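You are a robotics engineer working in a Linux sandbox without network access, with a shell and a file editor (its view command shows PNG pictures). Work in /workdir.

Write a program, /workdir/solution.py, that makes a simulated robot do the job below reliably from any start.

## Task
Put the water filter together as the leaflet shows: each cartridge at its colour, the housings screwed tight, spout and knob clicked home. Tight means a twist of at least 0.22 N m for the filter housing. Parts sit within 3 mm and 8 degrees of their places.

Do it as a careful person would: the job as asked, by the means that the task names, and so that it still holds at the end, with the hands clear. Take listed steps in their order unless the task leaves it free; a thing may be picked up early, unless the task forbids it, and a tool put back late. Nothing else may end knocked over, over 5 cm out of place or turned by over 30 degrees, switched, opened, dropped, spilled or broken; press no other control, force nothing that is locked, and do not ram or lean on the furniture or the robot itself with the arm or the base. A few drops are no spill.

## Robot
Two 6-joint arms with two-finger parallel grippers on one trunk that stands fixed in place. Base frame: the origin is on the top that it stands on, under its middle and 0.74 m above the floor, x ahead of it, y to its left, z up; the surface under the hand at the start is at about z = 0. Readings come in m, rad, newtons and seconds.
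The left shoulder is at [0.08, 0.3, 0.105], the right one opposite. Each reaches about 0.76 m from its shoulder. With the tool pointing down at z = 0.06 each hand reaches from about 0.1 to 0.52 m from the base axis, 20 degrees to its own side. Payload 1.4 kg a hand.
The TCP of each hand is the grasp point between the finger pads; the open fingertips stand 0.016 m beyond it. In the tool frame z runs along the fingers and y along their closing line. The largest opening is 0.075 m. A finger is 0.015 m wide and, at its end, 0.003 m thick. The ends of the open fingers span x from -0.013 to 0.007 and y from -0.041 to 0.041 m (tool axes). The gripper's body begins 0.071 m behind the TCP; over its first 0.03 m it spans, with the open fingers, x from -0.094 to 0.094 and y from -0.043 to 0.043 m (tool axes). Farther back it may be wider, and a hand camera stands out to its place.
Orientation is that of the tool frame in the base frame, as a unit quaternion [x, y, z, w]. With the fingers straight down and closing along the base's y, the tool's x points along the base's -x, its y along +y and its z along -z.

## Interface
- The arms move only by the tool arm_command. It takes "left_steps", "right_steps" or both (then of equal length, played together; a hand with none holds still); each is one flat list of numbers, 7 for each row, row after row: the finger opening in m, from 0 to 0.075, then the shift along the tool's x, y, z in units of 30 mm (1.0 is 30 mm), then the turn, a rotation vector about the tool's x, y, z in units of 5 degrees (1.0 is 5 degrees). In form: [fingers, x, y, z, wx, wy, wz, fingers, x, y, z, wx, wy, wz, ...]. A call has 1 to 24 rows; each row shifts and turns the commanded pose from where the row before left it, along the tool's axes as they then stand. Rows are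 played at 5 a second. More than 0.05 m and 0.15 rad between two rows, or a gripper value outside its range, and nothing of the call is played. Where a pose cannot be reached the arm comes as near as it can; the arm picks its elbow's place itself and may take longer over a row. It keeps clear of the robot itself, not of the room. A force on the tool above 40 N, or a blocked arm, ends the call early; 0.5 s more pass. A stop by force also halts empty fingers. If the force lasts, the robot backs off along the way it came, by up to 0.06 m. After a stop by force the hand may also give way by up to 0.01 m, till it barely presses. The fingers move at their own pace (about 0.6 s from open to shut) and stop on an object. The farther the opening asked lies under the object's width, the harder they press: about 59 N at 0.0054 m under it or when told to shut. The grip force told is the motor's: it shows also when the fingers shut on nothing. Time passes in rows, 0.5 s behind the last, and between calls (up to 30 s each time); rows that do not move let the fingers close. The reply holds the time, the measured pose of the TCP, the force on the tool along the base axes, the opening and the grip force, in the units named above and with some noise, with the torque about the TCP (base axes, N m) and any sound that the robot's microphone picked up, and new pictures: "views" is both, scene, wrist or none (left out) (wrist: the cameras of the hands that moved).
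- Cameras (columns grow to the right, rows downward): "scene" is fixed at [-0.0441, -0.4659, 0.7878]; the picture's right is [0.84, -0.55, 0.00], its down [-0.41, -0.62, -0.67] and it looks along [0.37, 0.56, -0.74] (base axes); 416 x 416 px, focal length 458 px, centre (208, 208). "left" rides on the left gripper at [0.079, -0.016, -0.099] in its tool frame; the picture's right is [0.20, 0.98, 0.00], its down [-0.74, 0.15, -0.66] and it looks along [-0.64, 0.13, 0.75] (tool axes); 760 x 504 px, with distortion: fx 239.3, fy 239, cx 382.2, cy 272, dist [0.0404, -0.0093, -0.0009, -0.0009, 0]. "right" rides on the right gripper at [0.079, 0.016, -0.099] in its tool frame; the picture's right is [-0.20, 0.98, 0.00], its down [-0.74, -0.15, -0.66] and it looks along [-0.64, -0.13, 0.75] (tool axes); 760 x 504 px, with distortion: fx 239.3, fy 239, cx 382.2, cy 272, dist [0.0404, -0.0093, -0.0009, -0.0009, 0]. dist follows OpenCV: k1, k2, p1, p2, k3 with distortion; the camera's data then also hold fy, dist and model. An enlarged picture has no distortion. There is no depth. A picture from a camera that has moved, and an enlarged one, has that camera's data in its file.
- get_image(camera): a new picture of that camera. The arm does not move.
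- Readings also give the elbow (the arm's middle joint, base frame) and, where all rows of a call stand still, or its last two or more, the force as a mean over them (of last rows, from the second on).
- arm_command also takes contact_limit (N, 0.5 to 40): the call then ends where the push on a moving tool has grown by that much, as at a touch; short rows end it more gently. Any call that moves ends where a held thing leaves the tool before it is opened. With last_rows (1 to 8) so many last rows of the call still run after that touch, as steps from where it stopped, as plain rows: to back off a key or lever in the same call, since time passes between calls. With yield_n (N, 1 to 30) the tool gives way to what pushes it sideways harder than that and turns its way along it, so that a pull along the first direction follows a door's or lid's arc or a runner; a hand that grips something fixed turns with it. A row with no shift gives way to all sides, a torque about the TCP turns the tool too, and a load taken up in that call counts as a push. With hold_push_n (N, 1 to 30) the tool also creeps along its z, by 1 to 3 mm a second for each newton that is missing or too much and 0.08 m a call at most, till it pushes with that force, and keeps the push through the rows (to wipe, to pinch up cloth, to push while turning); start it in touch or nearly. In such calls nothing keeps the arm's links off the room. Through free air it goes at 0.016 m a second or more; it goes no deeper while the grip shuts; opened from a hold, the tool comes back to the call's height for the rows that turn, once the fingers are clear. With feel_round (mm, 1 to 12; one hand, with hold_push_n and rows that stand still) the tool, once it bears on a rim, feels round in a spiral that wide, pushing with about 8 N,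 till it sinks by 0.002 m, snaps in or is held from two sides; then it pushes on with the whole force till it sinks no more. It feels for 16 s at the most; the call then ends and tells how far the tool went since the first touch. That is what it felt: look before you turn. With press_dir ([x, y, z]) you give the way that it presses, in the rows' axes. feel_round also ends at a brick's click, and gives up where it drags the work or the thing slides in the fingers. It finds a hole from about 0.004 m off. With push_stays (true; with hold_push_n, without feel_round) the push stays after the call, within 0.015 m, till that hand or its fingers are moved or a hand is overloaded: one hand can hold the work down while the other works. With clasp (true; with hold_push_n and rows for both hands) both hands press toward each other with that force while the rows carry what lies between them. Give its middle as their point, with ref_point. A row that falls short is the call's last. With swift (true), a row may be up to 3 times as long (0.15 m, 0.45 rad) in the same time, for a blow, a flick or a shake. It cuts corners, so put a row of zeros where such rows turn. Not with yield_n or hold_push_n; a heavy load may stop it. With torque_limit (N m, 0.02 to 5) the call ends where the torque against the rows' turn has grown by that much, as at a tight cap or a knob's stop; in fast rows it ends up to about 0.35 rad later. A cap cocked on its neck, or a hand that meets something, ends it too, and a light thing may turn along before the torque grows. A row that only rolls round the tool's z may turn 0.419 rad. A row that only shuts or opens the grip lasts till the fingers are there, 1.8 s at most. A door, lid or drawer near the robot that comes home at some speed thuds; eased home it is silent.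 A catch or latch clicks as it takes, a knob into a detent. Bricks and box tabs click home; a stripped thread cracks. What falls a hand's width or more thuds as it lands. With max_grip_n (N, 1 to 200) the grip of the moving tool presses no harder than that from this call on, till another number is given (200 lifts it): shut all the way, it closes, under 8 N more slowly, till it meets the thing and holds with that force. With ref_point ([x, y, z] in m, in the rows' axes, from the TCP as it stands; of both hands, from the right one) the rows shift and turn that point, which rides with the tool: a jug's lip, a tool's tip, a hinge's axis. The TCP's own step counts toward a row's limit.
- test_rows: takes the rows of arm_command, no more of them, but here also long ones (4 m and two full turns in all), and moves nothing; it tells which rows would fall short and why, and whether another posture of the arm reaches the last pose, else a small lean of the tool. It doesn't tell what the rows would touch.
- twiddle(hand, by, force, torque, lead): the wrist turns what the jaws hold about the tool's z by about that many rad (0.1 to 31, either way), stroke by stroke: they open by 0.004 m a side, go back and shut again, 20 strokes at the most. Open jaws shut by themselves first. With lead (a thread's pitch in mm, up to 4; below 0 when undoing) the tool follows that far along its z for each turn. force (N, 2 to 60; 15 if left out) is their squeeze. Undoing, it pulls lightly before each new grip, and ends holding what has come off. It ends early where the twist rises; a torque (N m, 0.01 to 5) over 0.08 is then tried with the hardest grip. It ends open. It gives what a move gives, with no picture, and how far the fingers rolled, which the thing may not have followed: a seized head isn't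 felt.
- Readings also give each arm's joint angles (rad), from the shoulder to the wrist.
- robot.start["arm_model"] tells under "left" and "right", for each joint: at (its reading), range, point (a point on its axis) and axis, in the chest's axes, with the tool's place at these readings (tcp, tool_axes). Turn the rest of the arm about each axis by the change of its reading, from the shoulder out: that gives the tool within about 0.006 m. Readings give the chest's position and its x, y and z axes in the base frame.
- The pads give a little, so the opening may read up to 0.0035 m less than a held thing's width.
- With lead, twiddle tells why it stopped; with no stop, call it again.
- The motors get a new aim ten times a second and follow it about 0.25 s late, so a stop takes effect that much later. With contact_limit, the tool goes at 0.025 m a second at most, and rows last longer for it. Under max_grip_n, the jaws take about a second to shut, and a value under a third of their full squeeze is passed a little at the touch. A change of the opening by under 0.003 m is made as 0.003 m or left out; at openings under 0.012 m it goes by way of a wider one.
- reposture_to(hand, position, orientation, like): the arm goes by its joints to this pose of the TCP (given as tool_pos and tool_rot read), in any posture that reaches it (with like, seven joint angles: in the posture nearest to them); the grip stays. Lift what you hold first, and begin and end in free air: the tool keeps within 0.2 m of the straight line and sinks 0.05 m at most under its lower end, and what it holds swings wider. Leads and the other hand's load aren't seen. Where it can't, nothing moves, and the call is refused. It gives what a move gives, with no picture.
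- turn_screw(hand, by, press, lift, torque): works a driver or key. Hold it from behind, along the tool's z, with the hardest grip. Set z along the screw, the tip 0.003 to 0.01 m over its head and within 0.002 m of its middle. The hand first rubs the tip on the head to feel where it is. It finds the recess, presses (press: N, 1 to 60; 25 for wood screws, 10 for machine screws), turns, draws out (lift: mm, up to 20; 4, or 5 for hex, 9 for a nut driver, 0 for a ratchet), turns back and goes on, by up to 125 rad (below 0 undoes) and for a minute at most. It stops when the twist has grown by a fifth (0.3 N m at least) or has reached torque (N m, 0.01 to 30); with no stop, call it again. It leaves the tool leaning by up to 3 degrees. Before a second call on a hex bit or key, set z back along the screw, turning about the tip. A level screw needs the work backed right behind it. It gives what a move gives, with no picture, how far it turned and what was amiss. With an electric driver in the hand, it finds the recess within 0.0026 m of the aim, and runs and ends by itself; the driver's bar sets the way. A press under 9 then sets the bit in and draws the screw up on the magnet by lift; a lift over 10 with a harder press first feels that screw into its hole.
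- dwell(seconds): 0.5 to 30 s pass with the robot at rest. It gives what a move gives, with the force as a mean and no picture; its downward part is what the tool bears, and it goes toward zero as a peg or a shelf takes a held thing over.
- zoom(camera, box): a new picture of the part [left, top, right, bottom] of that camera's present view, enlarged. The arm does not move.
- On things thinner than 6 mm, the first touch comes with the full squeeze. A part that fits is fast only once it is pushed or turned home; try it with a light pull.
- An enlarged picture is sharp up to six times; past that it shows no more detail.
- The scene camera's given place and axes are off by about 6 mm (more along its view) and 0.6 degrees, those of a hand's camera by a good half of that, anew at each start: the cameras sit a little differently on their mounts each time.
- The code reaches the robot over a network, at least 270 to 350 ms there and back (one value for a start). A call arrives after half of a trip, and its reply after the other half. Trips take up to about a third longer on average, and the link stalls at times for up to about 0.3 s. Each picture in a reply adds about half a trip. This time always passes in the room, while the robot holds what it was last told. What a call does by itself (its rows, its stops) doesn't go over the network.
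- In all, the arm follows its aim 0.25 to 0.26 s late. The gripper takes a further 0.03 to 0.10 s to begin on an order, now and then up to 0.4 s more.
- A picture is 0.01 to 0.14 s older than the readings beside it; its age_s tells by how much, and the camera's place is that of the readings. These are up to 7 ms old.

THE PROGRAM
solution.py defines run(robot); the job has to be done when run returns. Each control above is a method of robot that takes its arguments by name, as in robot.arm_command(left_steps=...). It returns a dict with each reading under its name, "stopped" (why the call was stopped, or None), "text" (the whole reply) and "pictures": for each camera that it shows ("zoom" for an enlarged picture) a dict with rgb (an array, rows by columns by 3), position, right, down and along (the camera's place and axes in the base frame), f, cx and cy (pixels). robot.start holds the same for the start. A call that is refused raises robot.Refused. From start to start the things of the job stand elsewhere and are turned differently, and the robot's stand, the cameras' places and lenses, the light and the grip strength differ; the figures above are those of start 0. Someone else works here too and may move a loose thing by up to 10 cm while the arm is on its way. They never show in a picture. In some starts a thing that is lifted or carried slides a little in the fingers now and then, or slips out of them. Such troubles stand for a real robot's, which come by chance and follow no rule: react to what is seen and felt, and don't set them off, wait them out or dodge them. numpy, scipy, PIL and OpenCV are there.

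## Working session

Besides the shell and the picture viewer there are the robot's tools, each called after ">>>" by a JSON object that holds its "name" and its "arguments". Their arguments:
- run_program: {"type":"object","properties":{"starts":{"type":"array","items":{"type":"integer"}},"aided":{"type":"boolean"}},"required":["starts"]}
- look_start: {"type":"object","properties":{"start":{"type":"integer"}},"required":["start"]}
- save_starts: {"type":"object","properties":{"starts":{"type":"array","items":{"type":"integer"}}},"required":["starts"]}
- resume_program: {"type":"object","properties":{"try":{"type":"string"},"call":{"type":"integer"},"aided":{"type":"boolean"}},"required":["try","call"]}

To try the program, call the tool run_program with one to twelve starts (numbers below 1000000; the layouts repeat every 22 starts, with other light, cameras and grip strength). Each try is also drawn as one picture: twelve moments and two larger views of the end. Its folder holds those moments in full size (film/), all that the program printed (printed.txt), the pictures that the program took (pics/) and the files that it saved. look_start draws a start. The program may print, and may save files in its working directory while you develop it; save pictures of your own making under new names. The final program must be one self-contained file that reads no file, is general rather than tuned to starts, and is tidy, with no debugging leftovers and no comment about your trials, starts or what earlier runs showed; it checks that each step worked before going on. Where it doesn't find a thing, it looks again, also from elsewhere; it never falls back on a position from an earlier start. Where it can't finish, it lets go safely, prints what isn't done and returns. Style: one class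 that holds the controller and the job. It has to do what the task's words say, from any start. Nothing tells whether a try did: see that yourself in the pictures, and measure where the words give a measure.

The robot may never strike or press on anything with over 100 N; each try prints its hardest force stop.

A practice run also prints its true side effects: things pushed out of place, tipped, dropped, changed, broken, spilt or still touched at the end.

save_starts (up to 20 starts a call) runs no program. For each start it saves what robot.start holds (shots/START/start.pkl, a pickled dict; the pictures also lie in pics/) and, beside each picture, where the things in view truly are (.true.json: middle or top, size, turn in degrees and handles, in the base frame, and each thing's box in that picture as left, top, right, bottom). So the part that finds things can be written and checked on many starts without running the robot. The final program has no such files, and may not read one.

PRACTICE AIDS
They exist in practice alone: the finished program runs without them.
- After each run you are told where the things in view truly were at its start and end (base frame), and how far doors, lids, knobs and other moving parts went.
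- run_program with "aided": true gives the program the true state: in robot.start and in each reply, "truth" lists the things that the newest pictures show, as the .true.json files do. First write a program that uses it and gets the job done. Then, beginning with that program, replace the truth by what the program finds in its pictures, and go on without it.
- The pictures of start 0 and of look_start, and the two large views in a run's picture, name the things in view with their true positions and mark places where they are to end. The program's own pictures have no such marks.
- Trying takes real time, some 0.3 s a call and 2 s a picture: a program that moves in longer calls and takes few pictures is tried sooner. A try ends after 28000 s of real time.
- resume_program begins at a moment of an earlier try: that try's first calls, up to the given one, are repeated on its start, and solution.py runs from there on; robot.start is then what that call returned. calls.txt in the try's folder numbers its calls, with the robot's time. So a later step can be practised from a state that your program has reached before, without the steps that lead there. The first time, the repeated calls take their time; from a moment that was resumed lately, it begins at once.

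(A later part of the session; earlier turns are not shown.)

```bash
cd /workdir/dev; sed -n 1640,2060p main.py
```

```text
    def let_go(self, arm):
        part, arm.held = arm.held, None
        self.grip(arm, arm.width + (0.009 if part.kind is SEAL else 0.016))
        arm.slack = np.array([-FRICTION, FRICTION])
        arm.way_out = backed(tool_pose(arm))
        self.withdraw(arm)

    def lower(self, arm, pose, height):
        """Brings the held part to this height over the pose."""
        goal = shifted(pose, height * Z) @ inverse(arm.in_hand)
        self.straight(arm, goal, 0.006, touching=True)
        if arm.held.pose[2, 3] > pose[2, 3] + height + 0.007:
            raise RuntimeError(f'the {arm.held.kind.name} met something on its way down')
        self.settle(arm, goal, point=arm.in_hand[:3, 3])

    def press(self, arm, pose, force):
        """Pushes the held part straight down onto the pose, by aiming each joint past it as its softness asks."""
        tool = shifted(pose, (arm.held.pose[2, 3] - pose[2, 3] - 0.001) * Z) @ inverse(arm.in_hand)
        frames = true_links(arm)[:6]
        axes = (frames[:, :3, :3] @ JOINT_AXES[:, :, None])[..., 0]
        wind = dot(np.cross(axes, middle_of(arm.held.kind, pose) - frames[:, :3, 3]), -force * Z) / STIFFNESS
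        return self.aim_at(arm, readings_for(arm, tool)[0] + wind + FRICTION * np.tanh(wind / FRICTION))

    def aim_at(self, arm, aim):
        rows = np.linspace(arm.aim, aim, int(effort(aim, arm.aim) / 0.025) + 2)
        return self.send(arm, np.vstack([rows[1:], aim]))

    def touch_down(self, arm, pose):
        """Lets the held part down till it bears lightly. Gives its height over the pose."""
        self.straight(arm, shifted(pose, 0.002 * Z) @ inverse(arm.in_hand), 0.004, touching=True)
        self.press(arm, pose, 2.5)
        return arm.held.pose[2, 3] - pose[2, 3]

    def set_down(self, arm, pose):
        self.lower(arm, pose, 0.008)
        self.touch_down(arm, pose)
        self.aim_at(arm, arm.q)
        part = arm.held
        self.let_go(arm)
        part.pose = pose

    def put_aside(self, arm):
        """Lays the held part on a free spot, however it sits in the fingers, to be found and taken anew."""
        part, balls = arm.held, self.carried_balls(arm)
        tools = frame(ORIGIN, turn(Z, WAYS) @ tool_axes(0, np.radians([-30, 0, 30, 60]))[:, None]).reshape(-1, 4, 4)
        middles = middle_of(part.kind, tools @ arm.in_hand)
        falls = middles[:, 2] - np.min(apply(tools, balls[:, :3])[..., 2] - balls[:, 3], -1) + 0.002
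        spots = np.reshape(self.free_spots(min(part.kind.length / 2 + part.kind.radius, 0.06), 1), (-1, 1, 3))
        tools = shifted(tools, spots + falls[:, None] * Z - middles)
        poses = np.stack([tools, shifted(tools, 0.04 * Z), backed(tools)], -3)
        merits = self.merit(arm, part, poses, arm.width + 0.016) / falls ** 2
        if not merits.any():
            raise RuntimeError(f'no room to lay the {part.kind.name} down')
        low, high, _ = poses.reshape(-1, 3, 4, 4)[merits.argmax()]
        self.travel(arm, readings_for(arm, high)[0])
        self.straight(arm, low, 0.004, touching=True)
        self.let_go(arm)
        self.lose(part)

    def find_seat(self, arm, seat):
        """Feels round for the seat till the held part sinks onto it.

        The knob needs a push for that. It is too small to be ranged well by eye, so where it bears on the
        stem's top, the height at which it does so tells how far along the line of sight it truly is.
        """
        part, height = arm.held, None
        for offset in np.vstack([ORIGIN, ORIGIN, 0.0018 * spokes(5), -0.0032 * spokes(7)]):
            aside, first = shifted(seat, offset), height is None
            if not first:
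                self.lower(arm, aside, max(part.pose[2, 3] - seat[2, 3] + 0.003, part.kind.stops[-1]))
            height = self.touch_down(arm, aside)
            if part.kind is KNOB:
                self.press(arm, aside, 7)
            if part.pose[2, 3] < seat[2, 3] + (0.0055 if part.kind is KNOB else 0.008):
                return
            if part.kind is KNOB and first:
                sight = arm.in_hand[:3, 3] - arm.mount[:3, 3]
                rise = STEM_TOP + 0.0007 - seat[2, 3] - height
                arm.in_hand = shifted(arm.in_hand, sight * rise / (tool_pose(arm)[2, :3] @ sight))
                self.follow_hand(arm)
        raise RuntimeError(f'the {part.kind.name} does not go onto its seat')

    def click_home(self, arm, seat):
        """Pushes ever harder till the held part clicks, and once more for good measure."""
        part = arm.held
        for force in (12, 16, 19, 22, 25, 28, 31, 34):
            part.fast = self.clicked
            if not self.press(arm, seat, force) or part.fast or part.pose[2, 3] < seat[2, 3] - 0.012:
                break
        part.fast = self.clicked

    def insert(self, arm, seat):
        """Sets the held part on its seat; a seal is dropped over its neck."""
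        part, kind = arm.held, arm.held.kind
        self.clicked = False
        for height in kind.stops:
            if height != kind.stops[0]:
                self.inspect(arm)
            self.lower(arm, seat, height)
        if kind is SEAL:
            self.let_go(arm)
            part.pose = frame((*seat[:2, 3], BASE_TOP + 0.008), seat[:3, :3])
            return
        self.find_seat(arm, seat)
        if kind is KNOB:
            self.click_home(arm, seat)
        self.aim_at(arm, arm.q)
        self.let_go(arm)
        part.turned, part.fast = 0, self.clicked and kind in (KNOB, SPOUT)
        self.check_seat(part, seat, self.look(arm))

    def measure_spout(self, part, home):
        """Measures from two sides which way the spout points in its socket.

        Its glints hold on to a fit that starts more than a few degrees off, so many headings are tried.
        """
        views, fits = [], []
        for _ in range(2):
            views.append(self.look_at(apply(part.pose, SPOUT_LINE)[12], views, lambda directions: directions[:, 2]))
        for heading in step_between(home, part.pose)[5] + np.arange(-0.6, 0.61, 0.03):
            part.pose = home @ frame(SNAP * Z, turn(Z, heading))
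            fits.append(self.measure(part, views, frame(part.pose[:3, 3]), [0.001, 0.001, 0.002, 0.02, 0.02, 0.1]))
        self.believe(part, max(fits, key=lambda fit: fit.support))

    def point_spout(self, part, home):
        """Turns the spout in its socket toward where it has to point. Once it does, pushes it home, which locks it."""
        self.measure_spout(part, home)
        part.awkward, wrong = 0, step_between(home, part.pose)[5]
        grips, goals = grips_on(part)[:, 0], home @ frame(ORIGIN, turn(Z, wrong * np.array([0, 0.3, 0.6])))
        tools = np.stack(np.broadcast_arrays(part.pose @ grips, goals[:, None] @ grips), -3)
        tools = np.concatenate([tools, backed(tools, 0.018), backed(tools)], -3)
        merits = np.array([self.merit(arm, part, tools, 0.024) for arm in self.arms])
        merits *= seating_quality(SPOUT, grips) * np.array([1, 0.1, 0.05])[:, None]
        if not merits.any():
            raise RuntimeError('no room to turn the spout')
        side, goal, grip = np.unravel_index(merits.argmax(), merits.shape)
        arm, self.clicked = self.arms[side], False
        if self.grasp(arm, part, grips[grip]):
            self.lower(arm, goals[goal], part.pose[2, 3] - home[2, 3])
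            if abs(wrong) < 0.08:
                self.click_home(arm, goals[goal])
                self.aim_at(arm, arm.q)
            self.let_go(arm)
            self.check_seat(part, shifted(goals[goal], 0 if part.fast else SNAP * Z), self.look(arm))

    def bring_over(self, arm, pose):
        """Carries the held part over the pose, high enough to allow for a slide. Tells whether it can go down there."""
        part = arm.held
        overs = shifted(pose, (lift_off(part.kind, pose) + np.array([[0.025], [0.012], [0]])) * Z)
        q, room = readings_for(arm, overs @ inverse(arm.in_hand))
        highest = np.argmax(np.minimum(room, 0.08))
        self.travel(arm, q[highest])
        self.inspect(arm)
        arm.way_out = overs[-1] @ inverse(arm.in_hand)
        if near(part.pose, overs[highest], 0.02, 0.2) and self.handling(arm, part, pose, inverse(arm.in_hand)[None]):
            return True
        arm.way_out = None
        return False

    def deliver(self, arm, places):
        """Carries the held part to its seat or, failing that, to where it can be taken in a better grip."""
        self.withdraw(arm)
        self.inspect(arm, needed=False)
        for _ in range(4):
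            place = self.choose_place(arm, places)
            if place is not None and self.bring_over(arm, place.pose):
                return (self.insert if place.final else self.set_down)(arm, place.pose)
        raise RuntimeError(f'there is no place for the {arm.held.kind.name}')

    def check_seat(self, part, expected, *views):
        """Measures how a part sits on the base. If that is not as expected, it looks again from elsewhere."""
        lean, views, found = 0.05 if part.kind is SPOUT else 0.015, list(views), None
        for count in range(3):
            part.pose = expected
            if count == len(views):
                views.append(self.look_at(middle_of(part.kind, expected), views))
            fit = self.measure(part, views[-1:], expected, [0.0007, 0.0007, 0.004, lean, lean, 0.1], 4)
            found = fit.pose if fit.sound else found
            if fit.sound and near(fit.pose, expected, 0.002, 0.2):
                break
        if found is not None:
            part.pose = found
        elif not part.fast:
            self.lose(part)

    def tamp(self, part, home):
        """Presses a seal down its neck with a fingertip on each side. If it hangs aside, they only centre it."""
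        aside, lean = norm(part.pose[:2, 3] - home[:2, 3]) > 0.0035, part.pose[:3, 2] * [1, 1, 0]
        opening = 0.074 if aside else 0.049
        axes = turn(Z, WAYS) @ tool_axes(0, np.radians([0, 10, 20]))[:, None]
        tools = (home @ frame(0.002 * Z, axes) @ frame((-0.0015, 0, -0.016))).reshape(-1, 4, 4)
        poses = np.stack([shifted(tools, height * Z) for height in (0, 0.02, 0.05)], 1)
        merits = np.array([self.merit(arm, part, poses, opening) / (3 + effort(readings_for(arm, tools)[0], arm.q))
                           for arm in self.arms])
        merits *= (tools[:, :3, 1] @ unit(lean)) ** 6 if norm(lean) > 0.15 else self.random.uniform(0.8, 1, len(tools))
        if not merits.any():
            raise RuntimeError('no room to press the seal down')
        side, best = np.unravel_index(merits.argmax(), merits.shape)
        arm, (low, close, high) = self.arms[side], poses[best]
        self.park(self.other(arm))
        arm.opening = opening
        self.travel(arm, readings_for(arm, high)[0])
        self.look(arm)
        arm.way_out = high
        self.straight(arm, close)
        self.settle(arm, close)
        self.straight(arm, low, 0.004, touching=True)
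        if aside:
            self.grip(arm, 0.053, 12, 6)
            self.grip(arm, 0.064)
        self.withdraw(arm)
        self.check_seal(part, home, [self.look(arm)])

    def check_seal(self, part, home, views):
        """Measures a seal as lying flat round its neck and as hanging on its rim, and believes the better fit."""
        scores = match(SEAL, home @ ASKEW, views, self.likes(part, views), self.hiding(part))[0]
        fits = []
        for part.pose, aside, up in ((home, 0.0007, 0.004), (home @ ASKEW[scores.argmax()], 0.002, 0.002)):
            fits.append(self.measure(part, views, part.pose, [aside, aside, up, 0.05, 0.05, 0.1], 4))
        best = max(fits, key=lambda fit: fit.support + 40 * (2 * fit.score - fit.telling))
        part.fast = best.share > 0.7 and best is fits[0] and best.pose[2, 3] < home[2, 3] + 0.002
        part.pose = home if part.fast else best.pose
        if best.share < 0.6:
            self.lose(part)

    # ------------------------------------------------------------ screwing

    def best_stroke(self, part, seat):
        """An arm and the tool's poses, in the seat's frame, along the longest good clockwise stroke."""
        axes = turn(Z, -WAYS) @ tool_axes(0, np.radians([12, 18, 25, 35, 45]))[:, None]
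        grips = frame(0.099 * Z, axes) @ frame(0.004 * X)
        tools, best, most = seat @ grips, None, 0
        for arm in self.arms:
            merits = self.merit(arm, part, np.stack([tools, backed(tools, 0.012)], -3), 0.068)
            free = self.merit(arm, part, np.stack([backed(tools, 0.022), backed(tools, 0.035)], -3), 0.068) > 0
            for tilt, start, count in grid(range(len(grips)), range(24), range(3, 10)):
                ways = (start + np.arange(count)) % 24
                value = merits[tilt, ways].min() * (count - 1) / (1 + 0.15 * tilt) * free[tilt, ways].any()
                if value > most:
                    best, most = (arm, grips[tilt, ways], np.flatnonzero(free[tilt, ways])), value
        if best is None:
            raise RuntimeError('no room to turn the housing')
        return best

    def sweep(self, arm, tools, touching):
        """Swings the tool from the first of these poses through the others.

        Gives the twist that it then meets, or that of a tight housing if it was stopped.
        """
        q = readings_for(arm, tools)[0]
        arrived = self.play(arm, readings_for(arm, tools[1:], np.sign(np.diff(q, axis=0)))[0], touching)
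        return max(self.reply[f'{arm.name}_ft_torque'][2], -math.inf if arrived else 1.5 * TIGHT)

    def grip_housing(self, arm, tool, squeeze):
        self.settle(arm, tool, 0.001)
        if abs(self.grip(arm, 0, squeeze, 4) - HOUSING.width) > 0.003:
            raise RuntimeError('the fingers missed the housing')

    def stroke(self, arm, tools, squeeze, rise):
        """Grips the housing, turns it along these poses, lets go and comes back. Gives the twist that it took."""
        self.grip_housing(arm, tools[0], squeeze)
        twist = self.sweep(arm, subdivided(shifted(tools, np.linspace(ORIGIN, rise * Z, len(tools))), 2), True)
        self.grip(arm, 0.067)
        self.sweep(arm, subdivided(tools[::-1], 2), False)
        return twist

    def tighten(self, arm, tools, idle):
        """Turns the housing on bit by bit in a firm grip. Tells whether the twist rose well past TIGHT."""
        self.grip_housing(arm, tools[0], 32)
        tools, tight = subdivided(tools, 12), False
        for count in range(2, len(tools) + 1):
            if tight := self.sweep(arm, tools[count - 2:count], True) > idle + 2 * TIGHT:
                break
        self.aim_at(arm, arm.q)
        self.grip(arm, 0.067)
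        self.sweep(arm, tools[count - 1::-1], False)
        return tight

    def screw_down(self, arm, part, tools):
        """Turns the housing till it is tight. The light grip is a clutch: it slips before the loose base can turn."""
        twists = []
        while part.turned < 4.6 and not part.fast:
            idle = min(np.median(twists or [0.08]), 0.2)
            twists.append(self.stroke(arm, tools, 11, -0.0015))
            part.turned += (len(tools) - 1) / len(WAYS)
            part.fast = twists[-1] > idle + 0.13 and self.tighten(arm, tools[:4], idle)

    def unscrew(self, arm, part, tools):
        self.sweep(arm, subdivided(tools, 2), False)
        for _ in range(math.ceil((min(part.turned, 3) + 0.5) * len(WAYS) / (len(tools) - 1))):
            self.stroke(arm, tools[::-1], 32 if part.fast else 15, 0.0015)
            part.fast = False
        part.turned = None
        self.sweep(arm, subdivided(tools[::-1], 2), False)

    def turn_housing(self, part, step, work):
        """Brings an open hand round the housing's cap, does the work there and takes the hand out again."""
        arm, grips, entries = self.best_stroke(part, step.seat)
        tools, entry = step.seat @ grips, entries[0]
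        self.park(self.other(arm))
        arm.opening = 0.068
        self.travel(arm, readings_for(arm, backed(tools[entry], 0.035))[0])
        self.look(arm)
        self.slip_round(arm, part, tools[entry], 0.035)
        if entry:
            self.sweep(arm, subdivided(tools[entry::-1], 2), False)
        arm.way_out = shifted(tools[0], 0.012 * Z)
        work(arm, part, tools)
        if entry:
            self.sweep(arm, subdivided(tools[:entry + 1], 2), False)
        arm.way_out = backed(tools[entry], 0.035)
        self.withdraw(arm)
        self.check_seat(part, step.home if part.fast else step.seat, self.look(arm))

    # ------------------------------------------------------------ the steps

    def advance(self, step):
        """Takes the next action toward this step."""
        if step.tries == 1:
            for arm in self.arms:
                arm.failed_at = []
        self.search(step.kind)
        if step is not self.next_step():
            return
        loose = [part for part in self.parts if part.kind is step.kind and part.colour == step.colour
                 and part.pose is not None and not any(part is other.part for other in self.steps)]
        loose.sort(key=lambda part: norm(part.pose[:3, 3] - step.seat[:3, 3]))
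        if loose and near(loose[0].pose, step.seat, 0.04, 1):
            loose = loose[:1]
            if self.finish_step(step, loose[0]):
                return
        for awkward, part in product(range(3), sorted(loose, key=lambda part: part.attempts // 3)):
            part.awkward = awkward
            if not awkward:
                self.make_sure_of_ends(part)
            if plan := self.plan(part, step.seat):
                part.attempts += 1
                arm, grip, places = plan
                if self.grasp(arm, part, grip):
                    self.deliver(arm, places)
                return
        for part in loose:
            self.lose(part)
        step.tries += 4
        raise RuntimeError(f'no {step.kind.name} can be ' + ('taken' if loose else 'found'))

    def finish_step(self, step, part):
        """Fastens a part that is on its seat, and counts the step as done once the part is home."""
        kind, home = step.kind, near(part.pose, step.home, 0.003)
        if part.fast and (home or kind is not HOUSING) or kind is CARTRIDGE and home:
            step.part = part
        elif kind is SEAL and near(part.pose, step.home, 0.016, 1):
            self.tamp(part, step.home)
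        elif kind is HOUSING and part.turned is not None and near(part.pose, step.home, THREAD + 0.004, 0.1):
            self.turn_housing(part, step, self.unscrew if part.fast or part.turned > 4.5 else self.screw_down)
        elif kind is SPOUT and near(part.pose, step.home, 0.012, 0.2):
            self.point_spout(part, step.home)
        else:
            return False
        return True

    def recover(self, step):
        """After a setback: backs the hands out, puts aside what they hold and sees to the bare cartridges."""
        for arm in self.arms:
            if arm.held is None and arm.opening == 0:
                self.grip(arm, arm.width + 0.016)
            self.withdraw(arm)
            if part := arm.held:
                part.vote = 0 if part.kind is HOUSING else part.vote
                places = self.places(part, step.seat, grips_on(part), 2)[part.kind is not SPOUT:]
                if not self.attempt(self.deliver, arm, places) and arm.held is not None:
                    self.withdraw(arm)
                    self.put_aside(arm)
        for done in self.steps:
            if done.kind is CARTRIDGE and done.part is not None and not self.covered(done.part):
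                self.check_seat(done.part, done.home)
                if done.part is not None and not near(done.part.pose, done.home, 0.003):
                    done.part = None

    def next_step(self):
        return next((step for step in self.steps if step.part is None), None)

    def attempt(self, action, *arguments):
        try:
            action(*arguments)
            return True
        except (RuntimeError, ValueError, self.robot.Refused) as setback:
            print(f'Setback: {setback}.')
            if self.last_goal is not None:
                arm, q = self.last_goal
                arm.failed_at.append(q)
            self.last_goal = None
            return False

    def leave(self, arm):
        """Lowers whatever the hand still holds till it bears, lets it go and raises the hand well clear."""
        while arm.held is not None:
            tool = tool_pose(arm)
            self.attempt(self.straight, arm, shifted(tool, -0.015 * Z), 0.004, True)
            if arm.held is not None and tool_pose(arm)[2, 3] > tool[2, 3] - 0.008:
                self.let_go(arm)
        self.travel(arm, np.array([-0.3 * arm.side, -0.3, -0.1, 1.45, 0, 0]))

    def run(self):
        if self.attempt(self.open_up) and any(self.attempt(self.prepare) for _ in range(3)):
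            well = True
            while (step := self.next_step()) and step.tries < 24:
                step.tries += 1
                well = self.attempt(self.advance if well else self.recover, step)
            if step is not None:
                self.attempt(self.recover, step)
        for arm in self.arms:
            self.attempt(self.leave, arm)
        undone = [f'{step.colour} {step.kind.name}' for step in self.steps if step.part is None]
        print('Not fitted: ' + ', '.join(undone) + '.' if undone else 'The filter is put together.')


def run(robot):
    FilterAssembly(robot).run()
```

```bash
cd /workdir/dev; cat build.py; for f in src/*.py; do echo "$f: head=[$(head -1 $f | cut -c1-40)] tail=[$(tail -1 $f | cut -c1-40)]"; done
```

```text
import glob
open('/workdir/dev/main.py','w').write(''.join(open(f).read() for f in sorted(glob.glob('/workdir/dev/src/*.py'))).rstrip('\n')+'\n')
src/10_geometry.py: head=["""Puts the three-stage water filter tog] tail=[]
src/20_arm.py: head=[] tail=[]
src/30_vision.py: head=[] tail=[]
src/40_product.py: head=[] tail=[]
src/50_finding.py: head=[] tail=[    return vote]
src/55_grips.py: head=[] tail=[    return pose is not None and norm(pos]
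src/60_motion.py: head=[] tail=[]
src/70_looking.py: head=[    # ----------------------------------] tail=[]
src/72_parts.py: head=[] tail=[        part.pose = fit.pose]
src/80_plan.py: head=[] tail=[        return best]
src/90_job.py: head=[] tail=[    FilterAssembly(robot).run()]
```

```bash
cd /workdir/dev; cat > build.py <<'E'
import glob,re
s=''.join(open(f).read() for f in sorted(glob.glob('/workdir/dev/src/*.py'))).rstrip('\n')+'\n'
s=re.sub(r'\n+(# -{60,} )', r'\n\n\n\1', s)
s=re.sub(r'\n+(    # -{56,} )', r'\n\n\1', s)
open('/workdir/dev/main.py','w').write(s)
E
python build.py; diff main.py main_053.py; cp main.py main_053.py; cp main.py /workdir/solution.py; python -c "import ast;ast.parse(open('/workdir/solution.py').read())"; grep -n -i -E "truth|open\(|pickle|debug" /workdir/solution.py
```

```text
703a704
> 
905d905
< 
1294a1295
> 
```

>>> {"name": "run_program", "arguments": {"starts": [20,21,101,103,105,107,111,113,118,122,126,137], "aided": false}}

```text
start 20: the program ran to its end; ended at 1829 s after 780 calls; force stops 0; side effects: none; picture: runs/053_start20/film.png
truly, at the start (base frame, m): housing seal middle [0.365, 0.39, 0.021], turned -90.0 degrees; sediment cartridge middle [0.075, 0.428, 0.017], turned -90.0 degrees; housing seal middle [0.365, 0.298, 0.021], turned -90.0 degrees; carbon cartridge middle [0.33, 0.466, 0.055], turned -17.0 degrees; housing seal middle [0.365, 0.206, 0.021], turned -90.0 degrees; ceramic cartridge middle [0.155, 0.516, 0.055], turned 92.0 degrees; filter housing middle [0.195, -0.03, 0.066], turned -90.0 degrees; filter housing middle [0.153, -0.161, 0.037], turned 108.0 degrees; filter housing middle [0.271, -0.103, 0.037], turned 173.0 degrees; filter spout middle [0.38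, 0.002, 0.087], turned -90.0 degrees; flow knob middle [0.358, 0.141, 0.021], turned -2.0 degrees; grey filter board middle [0.305, 0.195, 0.014], turned -90.0 degrees; leaflet middle [0.595, 0.216, 0.133], turned -91.0 degrees; water filter base middle [0.23, 0.195, 0.046], turned -90.0 degrees
truly, at the end (base frame, m): housing seal middle [0.228, 0.152, 0.048], turned 132.0 degrees; sediment cartridge middle [0.228, 0.315, 0.107], turned 75.0 degrees; housing seal middle [0.228, 0.315, 0.048], turned -166.0 degrees; carbon cartridge middle [0.229, 0.233, 0.107], turned -62.0 degrees; housing seal middle [0.228, 0.232, 0.048], turned -15.0 degrees; ceramic cartridge middle [0.229, 0.152, 0.107], turned 3.0 degrees; filter housing middle [0.228, 0.315, 0.106], turned -8.0 degrees; filter housing middle [0.229, 0.151, 0.106], turned -141.0 degrees; filter housing middle [0.229, 0.233, 0.106], turned 48.0 degrees; filter spout middle [0.249, 0.028, 0.125], turned -90.0 degrees; flow knob middle [0.203, 0.081, 0.06], turned -16.0 degrees; water filter base middle [0.229, 0.195, 0.046], turned -90.0 degrees; grey filter board middle [0.305, 0.195, 0.014], turned -90.0 degrees; leaflet middle [0.595, 0.216, 0.133], turned -91.0 degrees
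The filter is put together.

start 21: the program ran to its end; ended at 1631 s after 703 calls; force stops 0; side effects: none; picture: runs/053_start21/film.png
truly, at the start (base frame, m): housing seal middle [0.365, 0.29, 0.021], turned -90.0 degrees; sediment cartridge middle [0.175, 0.344, 0.055], turned -119.0 degrees; housing seal middle [0.365, 0.198, 0.021], turned -90.0 degrees; carbon cartridge middle [0.28, 0.37, 0.055], turned -90.0 degrees; housing seal middle [0.365, 0.106, 0.021], turned -90.0 degrees; ceramic cartridge middle [0.215, 0.425, 0.055], turned -68.0 degrees; filter housing middle [0.195, -0.13, 0.066], turned -90.0 degrees; filter housing middle [0.175, -0.235, 0.037], turned -116.0 degrees; filter housing middle [0.29, -0.175, 0.066], turned -90.0 degrees; filter spout middle [0.38, -0.098, 0.087], turned -90.0 degrees; flow knob middle [0.322, -0.054, 0.021], turned -13.0 degrees; water filter base middle [0.23, 0.095, 0.046], turned -90.0 degrees; grey filter board middle [0.305, 0.095, 0.014], turned -90.0 degrees; leaflet middle [0.59, 0.11, 0.133], turned -88.0 degrees
truly, at the end (base frame, m): housing seal middle [0.229, 0.053, 0.048], turned -92.0 degrees; sediment cartridge middle [0.23, 0.216, 0.107], turned 151.0 degrees; carbon cartridge middle [0.229, 0.135, 0.107], turned -150.0 degrees; ceramic cartridge middle [0.23, 0.053, 0.107], turned 172.0 degrees; filter housing middle [0.23, 0.216, 0.106], turned -36.0 degrees; filter housing middle [0.23, 0.052, 0.106], turned -50.0 degrees; filter housing middle [0.23, 0.134, 0.106], turned -99.0 degrees; filter spout middle [0.25, -0.071, 0.125], turned -90.0 degrees; flow knob middle [0.204, -0.018, 0.06], turned -13.0 degrees; water filter base middle [0.23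, 0.096, 0.046], turned -90.0 degrees; grey filter board middle [0.305, 0.095, 0.014], turned -90.0 degrees; leaflet middle [0.59, 0.11, 0.133], turned -88.0 degrees
The filter is put together.

start 101: the program ran to its end; ended at 1661 s after 711 calls; force stops 0; side effects: none; picture: runs/053_start101/film.png
truly, at the start (base frame, m): housing seal middle [0.415, 0.29, 0.021], turned -90.0 degrees; sediment cartridge middle [0.265, 0.32, 0.055], turned 105.0 degrees; housing seal middle [0.415, 0.198, 0.021], turned -90.0 degrees; carbon cartridge middle [0.33, 0.37, 0.055], turned -90.0 degrees; housing seal middle [0.415, 0.106, 0.021], turned -90.0 degrees; ceramic cartridge middle [0.116, 0.424, 0.018], turned -102.0 degrees; filter housing middle [0.246, -0.155, 0.037], turned -142.0 degrees; filter housing middle [0.2, -0.255, 0.037], turned 56.0 degrees; filter housing middle [0.356, -0.231, 0.037], turned -82.0 degrees; filter spout middle [0.43, -0.098, 0.087], turned -90.0 degrees; flow knob middle [0.452, 0.045, 0.021], turned 38.0 degrees; grey filter board middle [0.355, 0.095, 0.014], turned -90.0 degrees; water filter base middle [0.28, 0.095, 0.046], turned -90.0 degrees; leaflet middle [0.649, 0.095, 0.133], turned -90.0 degrees
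truly, at the end (base frame, m): housing seal middle [0.28, 0.051, 0.048], turned -62.0 degrees; sediment cartridge middle [0.279, 0.215, 0.107], turned 75.0 degrees; housing seal middle [0.28, 0.215, 0.048], turned -34.0 degrees; carbon cartridge middle [0.279, 0.133, 0.107], turned -135.0 degrees; housing seal middle [0.28, 0.133, 0.048], turned -50.0 degrees; ceramic cartridge middle [0.28, 0.051, 0.107], turned -98.0 degrees; filter housing middle [0.279, 0.215, 0.106], turned -168.0 degrees; filter housing middle [0.279, 0.133, 0.106], turned -140.0 degrees; filter housing middle [0.28, 0.051, 0.106], turned -107.0 degrees; filter spout middle [0.3, -0.072, 0.125], turned -90.0 degrees; flow knob middle [0.254, -0.019, 0.06], turned 52.0 degrees; water filter base middle [0.279, 0.095, 0.046], turned -90.0 degrees; grey filter board middle [0.355, 0.095, 0.014], turned -90.0 degrees; leaflet middle [0.649, 0.095, 0.133], turned -90.0 degrees
The filter is put together.

start 103: the program ran to its end; ended at 1666 s after 725 calls; force stops 0; side effects: none; picture: runs/053_start103/film.png
truly, at the start (base frame, m): housing seal middle [0.365, 0.24, 0.021], turned -90.0 degrees; sediment cartridge middle [0.173, 0.278, 0.055], turned -78.0 degrees; housing seal middle [0.365, 0.148, 0.021], turned -90.0 degrees; carbon cartridge middle [0.291, 0.294, 0.055], turned 112.0 degrees; housing seal middle [0.365, 0.056, 0.021], turned -90.0 degrees; ceramic cartridge middle [0.167, 0.473, 0.017], turned 176.0 degrees; filter housing middle [0.195, -0.18, 0.066], turned -90.0 degrees; filter housing middle [0.189, -0.312, 0.037], turned -176.0 degrees; filter housing middle [0.301, -0.234, 0.066], turned -99.0 degrees; filter spout middle [0.38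, -0.149, 0.087], turned -90.0 degrees; flow knob middle [0.43, 0.022, 0.021], turned 12.0 degrees; grey filter board middle [0.305, 0.045, 0.014], turned -90.0 degrees; water filter base middle [0.23, 0.045, 0.046], turned -90.0 degrees; leaflet middle [0.584, 0.022, 0.133], turned -90.0 degrees
truly, at the end (base frame, m): housing seal middle [0.23, 0.001, 0.048], turned -62.0 degrees; sediment cartridge middle [0.228, 0.165, 0.107], turned -92.0 degrees; housing seal middle [0.229, 0.165, 0.048], turned -50.0 degrees; carbon cartridge middle [0.229, 0.083, 0.107], turned 52.0 degrees; housing seal middle [0.23, 0.083, 0.048], turned -65.0 degrees; ceramic cartridge middle [0.229, 0.002, 0.107], turned 150.0 degrees; filter housing middle [0.229, 0.165, 0.106], turned -74.0 degrees; filter housing middle [0.229, 0.001, 0.106], turned -140.0 degrees; filter housing middle [0.229, 0.083, 0.106], turned -64.0 degrees; filter spout middle [0.249, -0.122, 0.125], turned -91.0 degrees; flow knob middle [0.203, -0.069, 0.06], turned 42.0 degrees; water filter base middle [0.229, 0.045, 0.046], turned -90.0 degrees; grey filter board middle [0.305, 0.045, 0.014], turned -90.0 degrees; leaflet middle [0.584, 0.022, 0.133], turned -90.0 degrees
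The filter is put together.

start 105: the program ran to its end; ended at 1573 s after 666 calls; force stops 0; side effects: none; picture: runs/053_start105/film.png
truly, at the start (base frame, m): housing seal middle [0.415, 0.34, 0.021], turned -90.0 degrees; sediment cartridge middle [0.289, 0.349, 0.055], turned 160.0 degrees; housing seal middle [0.415, 0.248, 0.021], turned -90.0 degrees; carbon cartridge middle [0.34, 0.433, 0.055], turned 46.0 degrees; housing seal middle [0.415, 0.156, 0.021], turned -90.0 degrees; ceramic cartridge middle [0.223, 0.482, 0.055], turned 5.0 degrees; filter housing middle [0.245, -0.08, 0.066], turned -90.0 degrees; filter housing middle [0.28, -0.203, 0.037], turned 160.0 degrees; filter housing middle [0.326, -0.113, 0.037], turned -93.0 degrees; filter spout middle [0.43, -0.048, 0.087], turned -90.0 degrees; flow knob middle [0.373, 0.072, 0.021], turned -93.0 degrees; grey filter board middle [0.355, 0.145, 0.014], turned -90.0 degrees; water filter base middle [0.28, 0.145, 0.046], turned -90.0 degrees; leaflet middle [0.64, 0.178, 0.133], turned -88.0 degrees
truly, at the end (base frame, m): housing seal middle [0.279, 0.102, 0.048], turned 70.0 degrees; sediment cartridge middle [0.28, 0.266, 0.107], turned 128.0 degrees; housing seal middle [0.281, 0.266, 0.048], turned -23.0 degrees; carbon cartridge middle [0.279, 0.183, 0.107], turned -15.0 degrees; housing seal middle [0.28, 0.183, 0.048], turned -32.0 degrees; ceramic cartridge middle [0.279, 0.102, 0.107], turned -85.0 degrees; filter housing middle [0.28, 0.266, 0.106], turned -54.0 degrees; filter housing middle [0.279, 0.102, 0.106], turned 173.0 degrees; filter housing middle [0.28, 0.184, 0.106], turned 153.0 degrees; filter spout middle [0.299, -0.022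, 0.125], turned -90.0 degrees; flow knob middle [0.253, 0.032, 0.06], turned 87.0 degrees; water filter base middle [0.28, 0.146, 0.046], turned -90.0 degrees; grey filter board middle [0.355, 0.145, 0.014], turned -90.0 degrees; leaflet middle [0.64, 0.178, 0.133], turned -88.0 degrees
The filter is put together.

start 107: the program ran to its end; ended at 1791 s after 831 calls; force stops 0; side effects: none; picture: runs/053_start107/film.png
truly, at the start (base frame, m): housing seal middle [0.415, 0.24, 0.021], turned -90.0 degrees; sediment cartridge middle [0.202, 0.246, 0.055], turned 82.0 degrees; housing seal middle [0.415, 0.148, 0.021], turned -90.0 degrees; carbon cartridge middle [0.278, 0.317, 0.055], turned 41.0 degrees; housing seal middle [0.415, 0.056, 0.021], turned -90.0 degrees; ceramic cartridge middle [0.208, 0.36, 0.055], turned 4.0 degrees; filter housing middle [0.194, -0.173, 0.037], turned 157.0 degrees; filter housing middle [0.22, -0.296, 0.037], turned 37.0 degrees; filter housing middle [0.362, -0.229, 0.037], turned 69.0 degrees; filter spout middle [0.43, -0.148, 0.087], turned -90.0 degrees; flow knob middle [0.431, -0.005, 0.021], turned 21.0 degrees; grey filter board middle [0.355, 0.045, 0.014], turned -90.0 degrees; water filter base middle [0.28, 0.045, 0.046], turned -90.0 degrees; leaflet middle [0.644, 0.076, 0.133], turned -93.0 degrees
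truly, at the end (base frame, m): housing seal middle [0.278, 0.002, 0.048], turned -61.0 degrees; sediment cartridge middle [0.279, 0.166, 0.107], turned 37.0 degrees; housing seal middle [0.281, 0.166, 0.048], turned -31.0 degrees; carbon cartridge middle [0.279, 0.084, 0.107], turned -4.0 degrees; housing seal middle [0.28, 0.084, 0.048], turned -47.0 degrees; ceramic cartridge middle [0.279, 0.002, 0.107], turned -101.0 degrees; filter housing middle [0.279, 0.084, 0.106], turned 56.0 degrees; filter housing middle [0.279, 0.002, 0.106], turned 32.0 degrees; filter housing middle [0.28, 0.166, 0.106], turned -53.0 degrees; filter spout middle [0.298, -0.122, 0.125], turned -91.0 degrees; flow knob middle [0.253, -0.068, 0.06], turned 170.0 degrees; water filter base middle [0.279, 0.046, 0.046], turned -90.0 degrees; grey filter board middle [0.355, 0.045, 0.014], turned -90.0 degrees; leaflet middle [0.644, 0.076, 0.133], turned -93.0 degrees
The filter is put together.

start 111: the program ran to its end; ended at 1839 s after 783 calls; force stops 0; side effects: none; picture: runs/053_start111/film.png
truly, at the start (base frame, m): housing seal middle [0.415, 0.24, 0.021], turned -90.0 degrees; sediment cartridge middle [0.254, 0.248, 0.055], turned 47.0 degrees; housing seal middle [0.415, 0.148, 0.021], turned -90.0 degrees; carbon cartridge middle [0.301, 0.327, 0.055], turned -11.0 degrees; housing seal middle [0.415, 0.056, 0.021], turned -90.0 degrees; ceramic cartridge middle [0.223, 0.36, 0.055], turned 135.0 degrees; filter housing middle [0.221, -0.169, 0.037], turned 86.0 degrees; filter housing middle [0.217, -0.306, 0.037], turned 172.0 degrees; filter housing middle [0.413, -0.269, 0.037], turned 91.0 degrees; filter spout middle [0.43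, -0.148, 0.087], turned -90.0 degrees; flow knob middle [0.473, -0.101, 0.021], turned 45.0 degrees; grey filter board middle [0.355, 0.045, 0.014], turned -90.0 degrees; water filter base middle [0.28, 0.045, 0.046], turned -90.0 degrees; leaflet middle [0.639, 0.047, 0.133], turned -92.0 degrees
truly, at the end (base frame, m): housing seal middle [0.279, 0.001, 0.048], turned -61.0 degrees; sediment cartridge middle [0.279, 0.165, 0.107], turned 32.0 degrees; housing seal middle [0.28, 0.164, 0.048], turned -51.0 degrees; carbon cartridge middle [0.279, 0.083, 0.107], turned -56.0 degrees; housing seal middle [0.279, 0.083, 0.048], turned -46.0 degrees; ceramic cartridge middle [0.279, 0.001, 0.107], turned 29.0 degrees; filter housing middle [0.28, 0.083, 0.106], turned -34.0 degrees; filter housing middle [0.28, 0.165, 0.106], turned -104.0 degrees; filter housing middle [0.28, 0.001, 0.106], turned -38.0 degrees; filter spout middle [0.3, -0.122, 0.125], turned -89.0 degrees; flow knob middle [0.253, -0.069, 0.06], turned -76.0 degrees; water filter base middle [0.28, 0.045, 0.046], turned -90.0 degrees; grey filter board middle [0.355, 0.045, 0.014], turned -90.0 degrees; leaflet middle [0.639, 0.047, 0.133], turned -92.0 degrees
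The filter is put together.

start 113: the program ran to its end; ended at 1731 s after 729 calls; force stops 0; side effects: none; picture: runs/053_start113/film.png
truly, at the start (base frame, m): housing seal middle [0.415, 0.29, 0.021], turned -90.0 degrees; sediment cartridge middle [0.221, 0.319, 0.055], turned 154.0 degrees; housing seal middle [0.415, 0.198, 0.021], turned -90.0 degrees; carbon cartridge middle [0.377, 0.379, 0.055], turned -114.0 degrees; housing seal middle [0.415, 0.106, 0.021], turned -90.0 degrees; ceramic cartridge middle [0.23, 0.434, 0.055], turned 65.0 degrees; filter housing middle [0.201, -0.132, 0.037], turned 108.0 degrees; filter housing middle [0.225, -0.266, 0.037], turned -131.0 degrees; filter housing middle [0.357, -0.173, 0.037], turned 130.0 degrees; filter spout middle [0.43, -0.098, 0.087], turned -90.0 degrees; flow knob middle [0.451, -0.024, 0.021], turned -132.0 degrees; grey filter board middle [0.355, 0.095, 0.014], turned -90.0 degrees; water filter base middle [0.28, 0.095, 0.046], turned -90.0 degrees; leaflet middle [0.638, 0.079, 0.133], turned -90.0 degrees
truly, at the end (base frame, m): housing seal middle [0.279, 0.049, 0.048], turned -46.0 degrees; sediment cartridge middle [0.279, 0.215, 0.107], turned 78.0 degrees; housing seal middle [0.28, 0.214, 0.048], turned -51.0 degrees; carbon cartridge middle [0.279, 0.133, 0.107], turned -174.0 degrees; housing seal middle [0.28, 0.133, 0.048], turned -49.0 degrees; ceramic cartridge middle [0.278, 0.051, 0.107], turned -10.0 degrees; filter housing middle [0.28, 0.214, 0.106], turned 54.0 degrees; filter housing middle [0.279, 0.132, 0.106], turned -105.0 degrees; filter housing middle [0.279, 0.05, 0.106], turned 31.0 degrees; filter spout middle [0.298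, -0.073, 0.125], turned -90.0 degrees; flow knob middle [0.252, -0.019, 0.06], turned 31.0 degrees; water filter base middle [0.279, 0.094, 0.046], turned -90.0 degrees; grey filter board middle [0.355, 0.095, 0.014], turned -90.0 degrees; leaflet middle [0.638, 0.079, 0.133], turned -90.0 degrees
The filter is put together.

start 118: the program ran to its end; ended at 1470 s after 646 calls; force stops 0; side effects: none; picture: runs/053_start118/film.png
truly, at the start (base frame, m): housing seal middle [0.415, 0.29, 0.021], turned -90.0 degrees; sediment cartridge middle [0.216, 0.329, 0.055], turned 89.0 degrees; housing seal middle [0.415, 0.198, 0.021], turned -90.0 degrees; carbon cartridge middle [0.342, 0.396, 0.055], turned 93.0 degrees; housing seal middle [0.415, 0.106, 0.021], turned -90.0 degrees; ceramic cartridge middle [0.219, 0.428, 0.055], turned 101.0 degrees; filter housing middle [0.245, -0.13, 0.066], turned -90.0 degrees; filter housing middle [0.245, -0.22, 0.066], turned -90.0 degrees; filter housing middle [0.34, -0.175, 0.066], turned -90.0 degrees; filter spout middle [0.43, -0.098, 0.087], turned -90.0 degrees; flow knob middle [0.501, 0.069, 0.021], turned 6.0 degrees; grey filter board middle [0.355, 0.095, 0.014], turned -90.0 degrees; water filter base middle [0.28, 0.095, 0.046], turned -90.0 degrees; leaflet middle [0.643, 0.167, 0.133], turned -87.0 degrees
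truly, at the end (base frame, m): housing seal middle [0.28, 0.051, 0.048], turned -124.0 degrees; sediment cartridge middle [0.279, 0.215, 0.107], turned 28.0 degrees; housing seal middle [0.28, 0.216, 0.048], turned -33.0 degrees; carbon cartridge middle [0.279, 0.133, 0.107], turned 48.0 degrees; housing seal middle [0.281, 0.133, 0.048], turned -49.0 degrees; ceramic cartridge middle [0.279, 0.051, 0.107], turned 10.0 degrees; filter housing middle [0.28, 0.215, 0.106], turned -58.0 degrees; filter housing middle [0.279, 0.051, 0.106], turned -40.0 degrees; filter housing middle [0.28, 0.133, 0.106], turned -72.0 degrees; filter spout middle [0.299, -0.072, 0.125], turned -90.0 degrees; flow knob middle [0.253, -0.019, 0.06], turned -27.0 degrees; water filter base middle [0.28, 0.095, 0.046], turned -90.0 degrees; grey filter board middle [0.355, 0.095, 0.014], turned -90.0 degrees; leaflet middle [0.643, 0.167, 0.133], turned -87.0 degrees
The filter is put together.

start 122: the program ran to its end; ended at 2183 s after 931 calls; force stops 0; side effects: none; picture: runs/053_start122/film.png
truly, at the start (base frame, m): housing seal middle [0.415, 0.34, 0.021], turned -90.0 degrees; sediment cartridge middle [0.144, 0.336, 0.017], turned 94.0 degrees; housing seal middle [0.415, 0.248, 0.021], turned -90.0 degrees; carbon cartridge middle [0.367, 0.422, 0.055], turned 69.0 degrees; housing seal middle [0.415, 0.156, 0.021], turned -90.0 degrees; filter housing middle [0.232, -0.068, 0.037], turned 80.0 degrees; filter housing middle [0.179, -0.158, 0.035], turned -180.0 degrees; filter housing middle [0.356, -0.116, 0.037], turned 102.0 degrees; filter spout middle [0.43, -0.048, 0.087], turned -90.0 degrees; flow knob middle [0.455, 0.091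, 0.021], turned 148.0 degrees; grey filter board middle [0.355, 0.145, 0.014], turned -90.0 degrees; water filter base middle [0.28, 0.145, 0.046], turned -90.0 degrees; leaflet middle [0.641, 0.206, 0.133], turned -92.0 degrees
truly, at the end (base frame, m): housing seal middle [0.279, 0.102, 0.048], turned 130.0 degrees; sediment cartridge middle [0.279, 0.265, 0.107], turned -166.0 degrees; housing seal middle [0.28, 0.265, 0.048], turned -24.0 degrees; carbon cartridge middle [0.279, 0.184, 0.107], turned 24.0 degrees; housing seal middle [0.279, 0.184, 0.048], turned -70.0 degrees; ceramic cartridge middle [0.279, 0.101, 0.107], turned -29.0 degrees; filter housing middle [0.28, 0.183, 0.106], turned -148.0 degrees; filter housing middle [0.28, 0.265, 0.106], turned -6.0 degrees; filter housing middle [0.279, 0.101, 0.106], turned 135.0 degrees; filter spout middle [0.299, -0.022, 0.125], turned -91.0 degrees; flow knob middle [0.253, 0.032, 0.06], turned 118.0 degrees; water filter base middle [0.28, 0.145, 0.046], turned -90.0 degrees; grey filter board middle [0.355, 0.145, 0.014], turned -90.0 degrees; leaflet middle [0.641, 0.206, 0.133], turned -92.0 degrees
Setback: the housing is not where it was.
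The filter is put together.

start 126: the program ran to its end; ended at 1662 s after 737 calls; force stops 0; side effects: none; picture: runs/053_start126/film.png
truly, at the start (base frame, m): housing seal middle [0.365, 0.39, 0.021], turned -90.0 degrees; sediment cartridge middle [0.262, 0.513, 0.055], turned -77.0 degrees; housing seal middle [0.365, 0.298, 0.021], turned -90.0 degrees; carbon cartridge middle [0.33, 0.53, 0.055], turned -138.0 degrees; housing seal middle [0.365, 0.206, 0.021], turned -90.0 degrees; ceramic cartridge middle [0.153, 0.546, 0.055], turned -129.0 degrees; filter housing middle [0.195, -0.03, 0.066], turned -90.0 degrees; filter housing middle [0.15, -0.115, 0.037], turned 146.0 degrees; filter housing middle [0.321, -0.096, 0.037], turned 168.0 degrees; filter spout middle [0.38, 0.002, 0.087], turned -90.0 degrees; flow knob middle [0.438, 0.165, 0.021], turned -78.0 degrees; grey filter board middle [0.305, 0.195, 0.014], turned -90.0 degrees; water filter base middle [0.23, 0.195, 0.046], turned -90.0 degrees; leaflet middle [0.59, 0.193, 0.133], turned -92.0 degrees; teal trap board middle [0.275, -0.173, -0.279], turned -90.0 degrees
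truly, at the end (base frame, m): housing seal middle [0.23, 0.151, 0.048], turned 152.0 degrees; sediment cartridge middle [0.23, 0.315, 0.107], turned -76.0 degrees; housing seal middle [0.231, 0.316, 0.048], turned 6.0 degrees; carbon cartridge middle [0.229, 0.233, 0.107], turned 162.0 degrees; ceramic cartridge middle [0.23, 0.151, 0.107], turned 115.0 degrees; filter housing middle [0.23, 0.315, 0.106], turned -22.0 degrees; filter housing middle [0.23, 0.151, 0.106], turned -102.0 degrees; filter housing middle [0.23, 0.233, 0.106], turned 30.0 degrees; filter spout middle [0.249, 0.028, 0.125], turned -92.0 degrees; water filter base middle [0.23, 0.195, 0.046], turned -90.0 degrees; grey filter board middle [0.305, 0.195, 0.014], turned -90.0 degrees; leaflet middle [0.59, 0.193, 0.133], turned -92.0 degrees
The filter is put together.

start 137: the program ran to its end; ended at 1566 s after 696 calls; force stops 0; side effects: none; picture: runs/053_start137/film.png
truly, at the start (base frame, m): housing seal middle [0.365, 0.39, 0.021], turned -90.0 degrees; sediment cartridge middle [0.225, 0.403, 0.055], turned -118.0 degrees; housing seal middle [0.365, 0.298, 0.021], turned -90.0 degrees; carbon cartridge middle [0.28, 0.47, 0.055], turned -90.0 degrees; housing seal middle [0.365, 0.206, 0.021], turned -90.0 degrees; ceramic cartridge middle [0.265, 0.542, 0.055], turned 143.0 degrees; filter housing middle [0.195, -0.03, 0.066], turned -90.0 degrees; filter housing middle [0.158, -0.113, 0.037], turned -122.0 degrees; filter housing middle [0.29, -0.075, 0.066], turned -90.0 degrees; filter spout middle [0.38, 0.002, 0.087], turned -90.0 degrees; flow knob middle [0.445, 0.068, 0.021], turned -177.0 degrees; grey filter board middle [0.305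, 0.195, 0.014], turned -90.0 degrees; leaflet middle [0.59, 0.216, 0.133], turned -89.0 degrees; water filter base middle [0.23, 0.195, 0.046], turned -90.0 degrees
truly, at the end (base frame, m): housing seal middle [0.231, 0.152, 0.048], turned -168.0 degrees; filter housing middle [0.231, 0.316, 0.106], turned 6.0 degrees; filter housing middle [0.23, 0.152, 0.106], turned -141.0 degrees; filter housing middle [0.231, 0.234, 0.106], turned -40.0 degrees; filter spout middle [0.25, 0.029, 0.125], turned -90.0 degrees; flow knob middle [0.204, 0.082, 0.06], turned 45.0 degrees; water filter base middle [0.231, 0.196, 0.046], turned -90.0 degrees; grey filter board middle [0.305, 0.195, 0.014], turned -90.0 degrees; leaflet middle [0.59, 0.216, 0.133], turned -89.0 degrees
The filter is put together.
```

View /workdir/runs/053_start137/film.png

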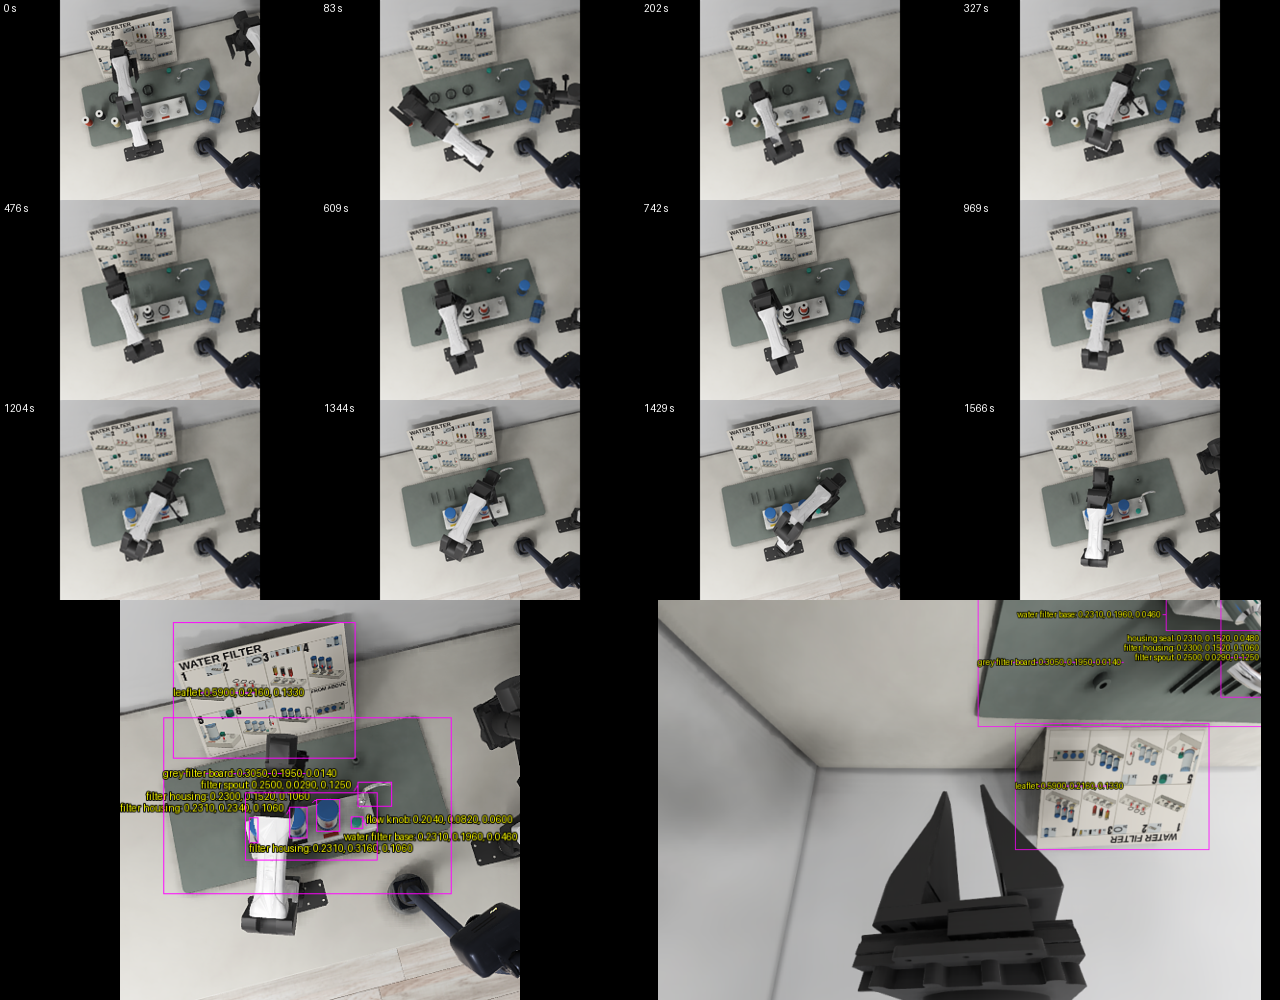

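```bash
cd /workdir/runs/053_start137; ls; ls film; ls pics | tail -8; ls pics | wc -l; tail -5 calls.txt | cut -c1-250
```

```text
calls.txt
film
film.png
pics
printed.txt
solution.py
00_0s.png
01_83s.png
02_202s.png
03_327s.png
04_476s.png
05_609s.png
06_742s.png
07_969s.png
08_1204s.png
09_1344s.png
10_1429s.png
11_1566s.png
723_right.json
723_right.png
727_left.json
727_left.png
741_left.json
741_left.png
742_scene.json
742_scene.png
256
692 1556.2 s arm_command
693 1556.6 s get_image
694 1558.1 s get_image
695 1562.6 s arm_command
696 1565.9 s arm_command
```

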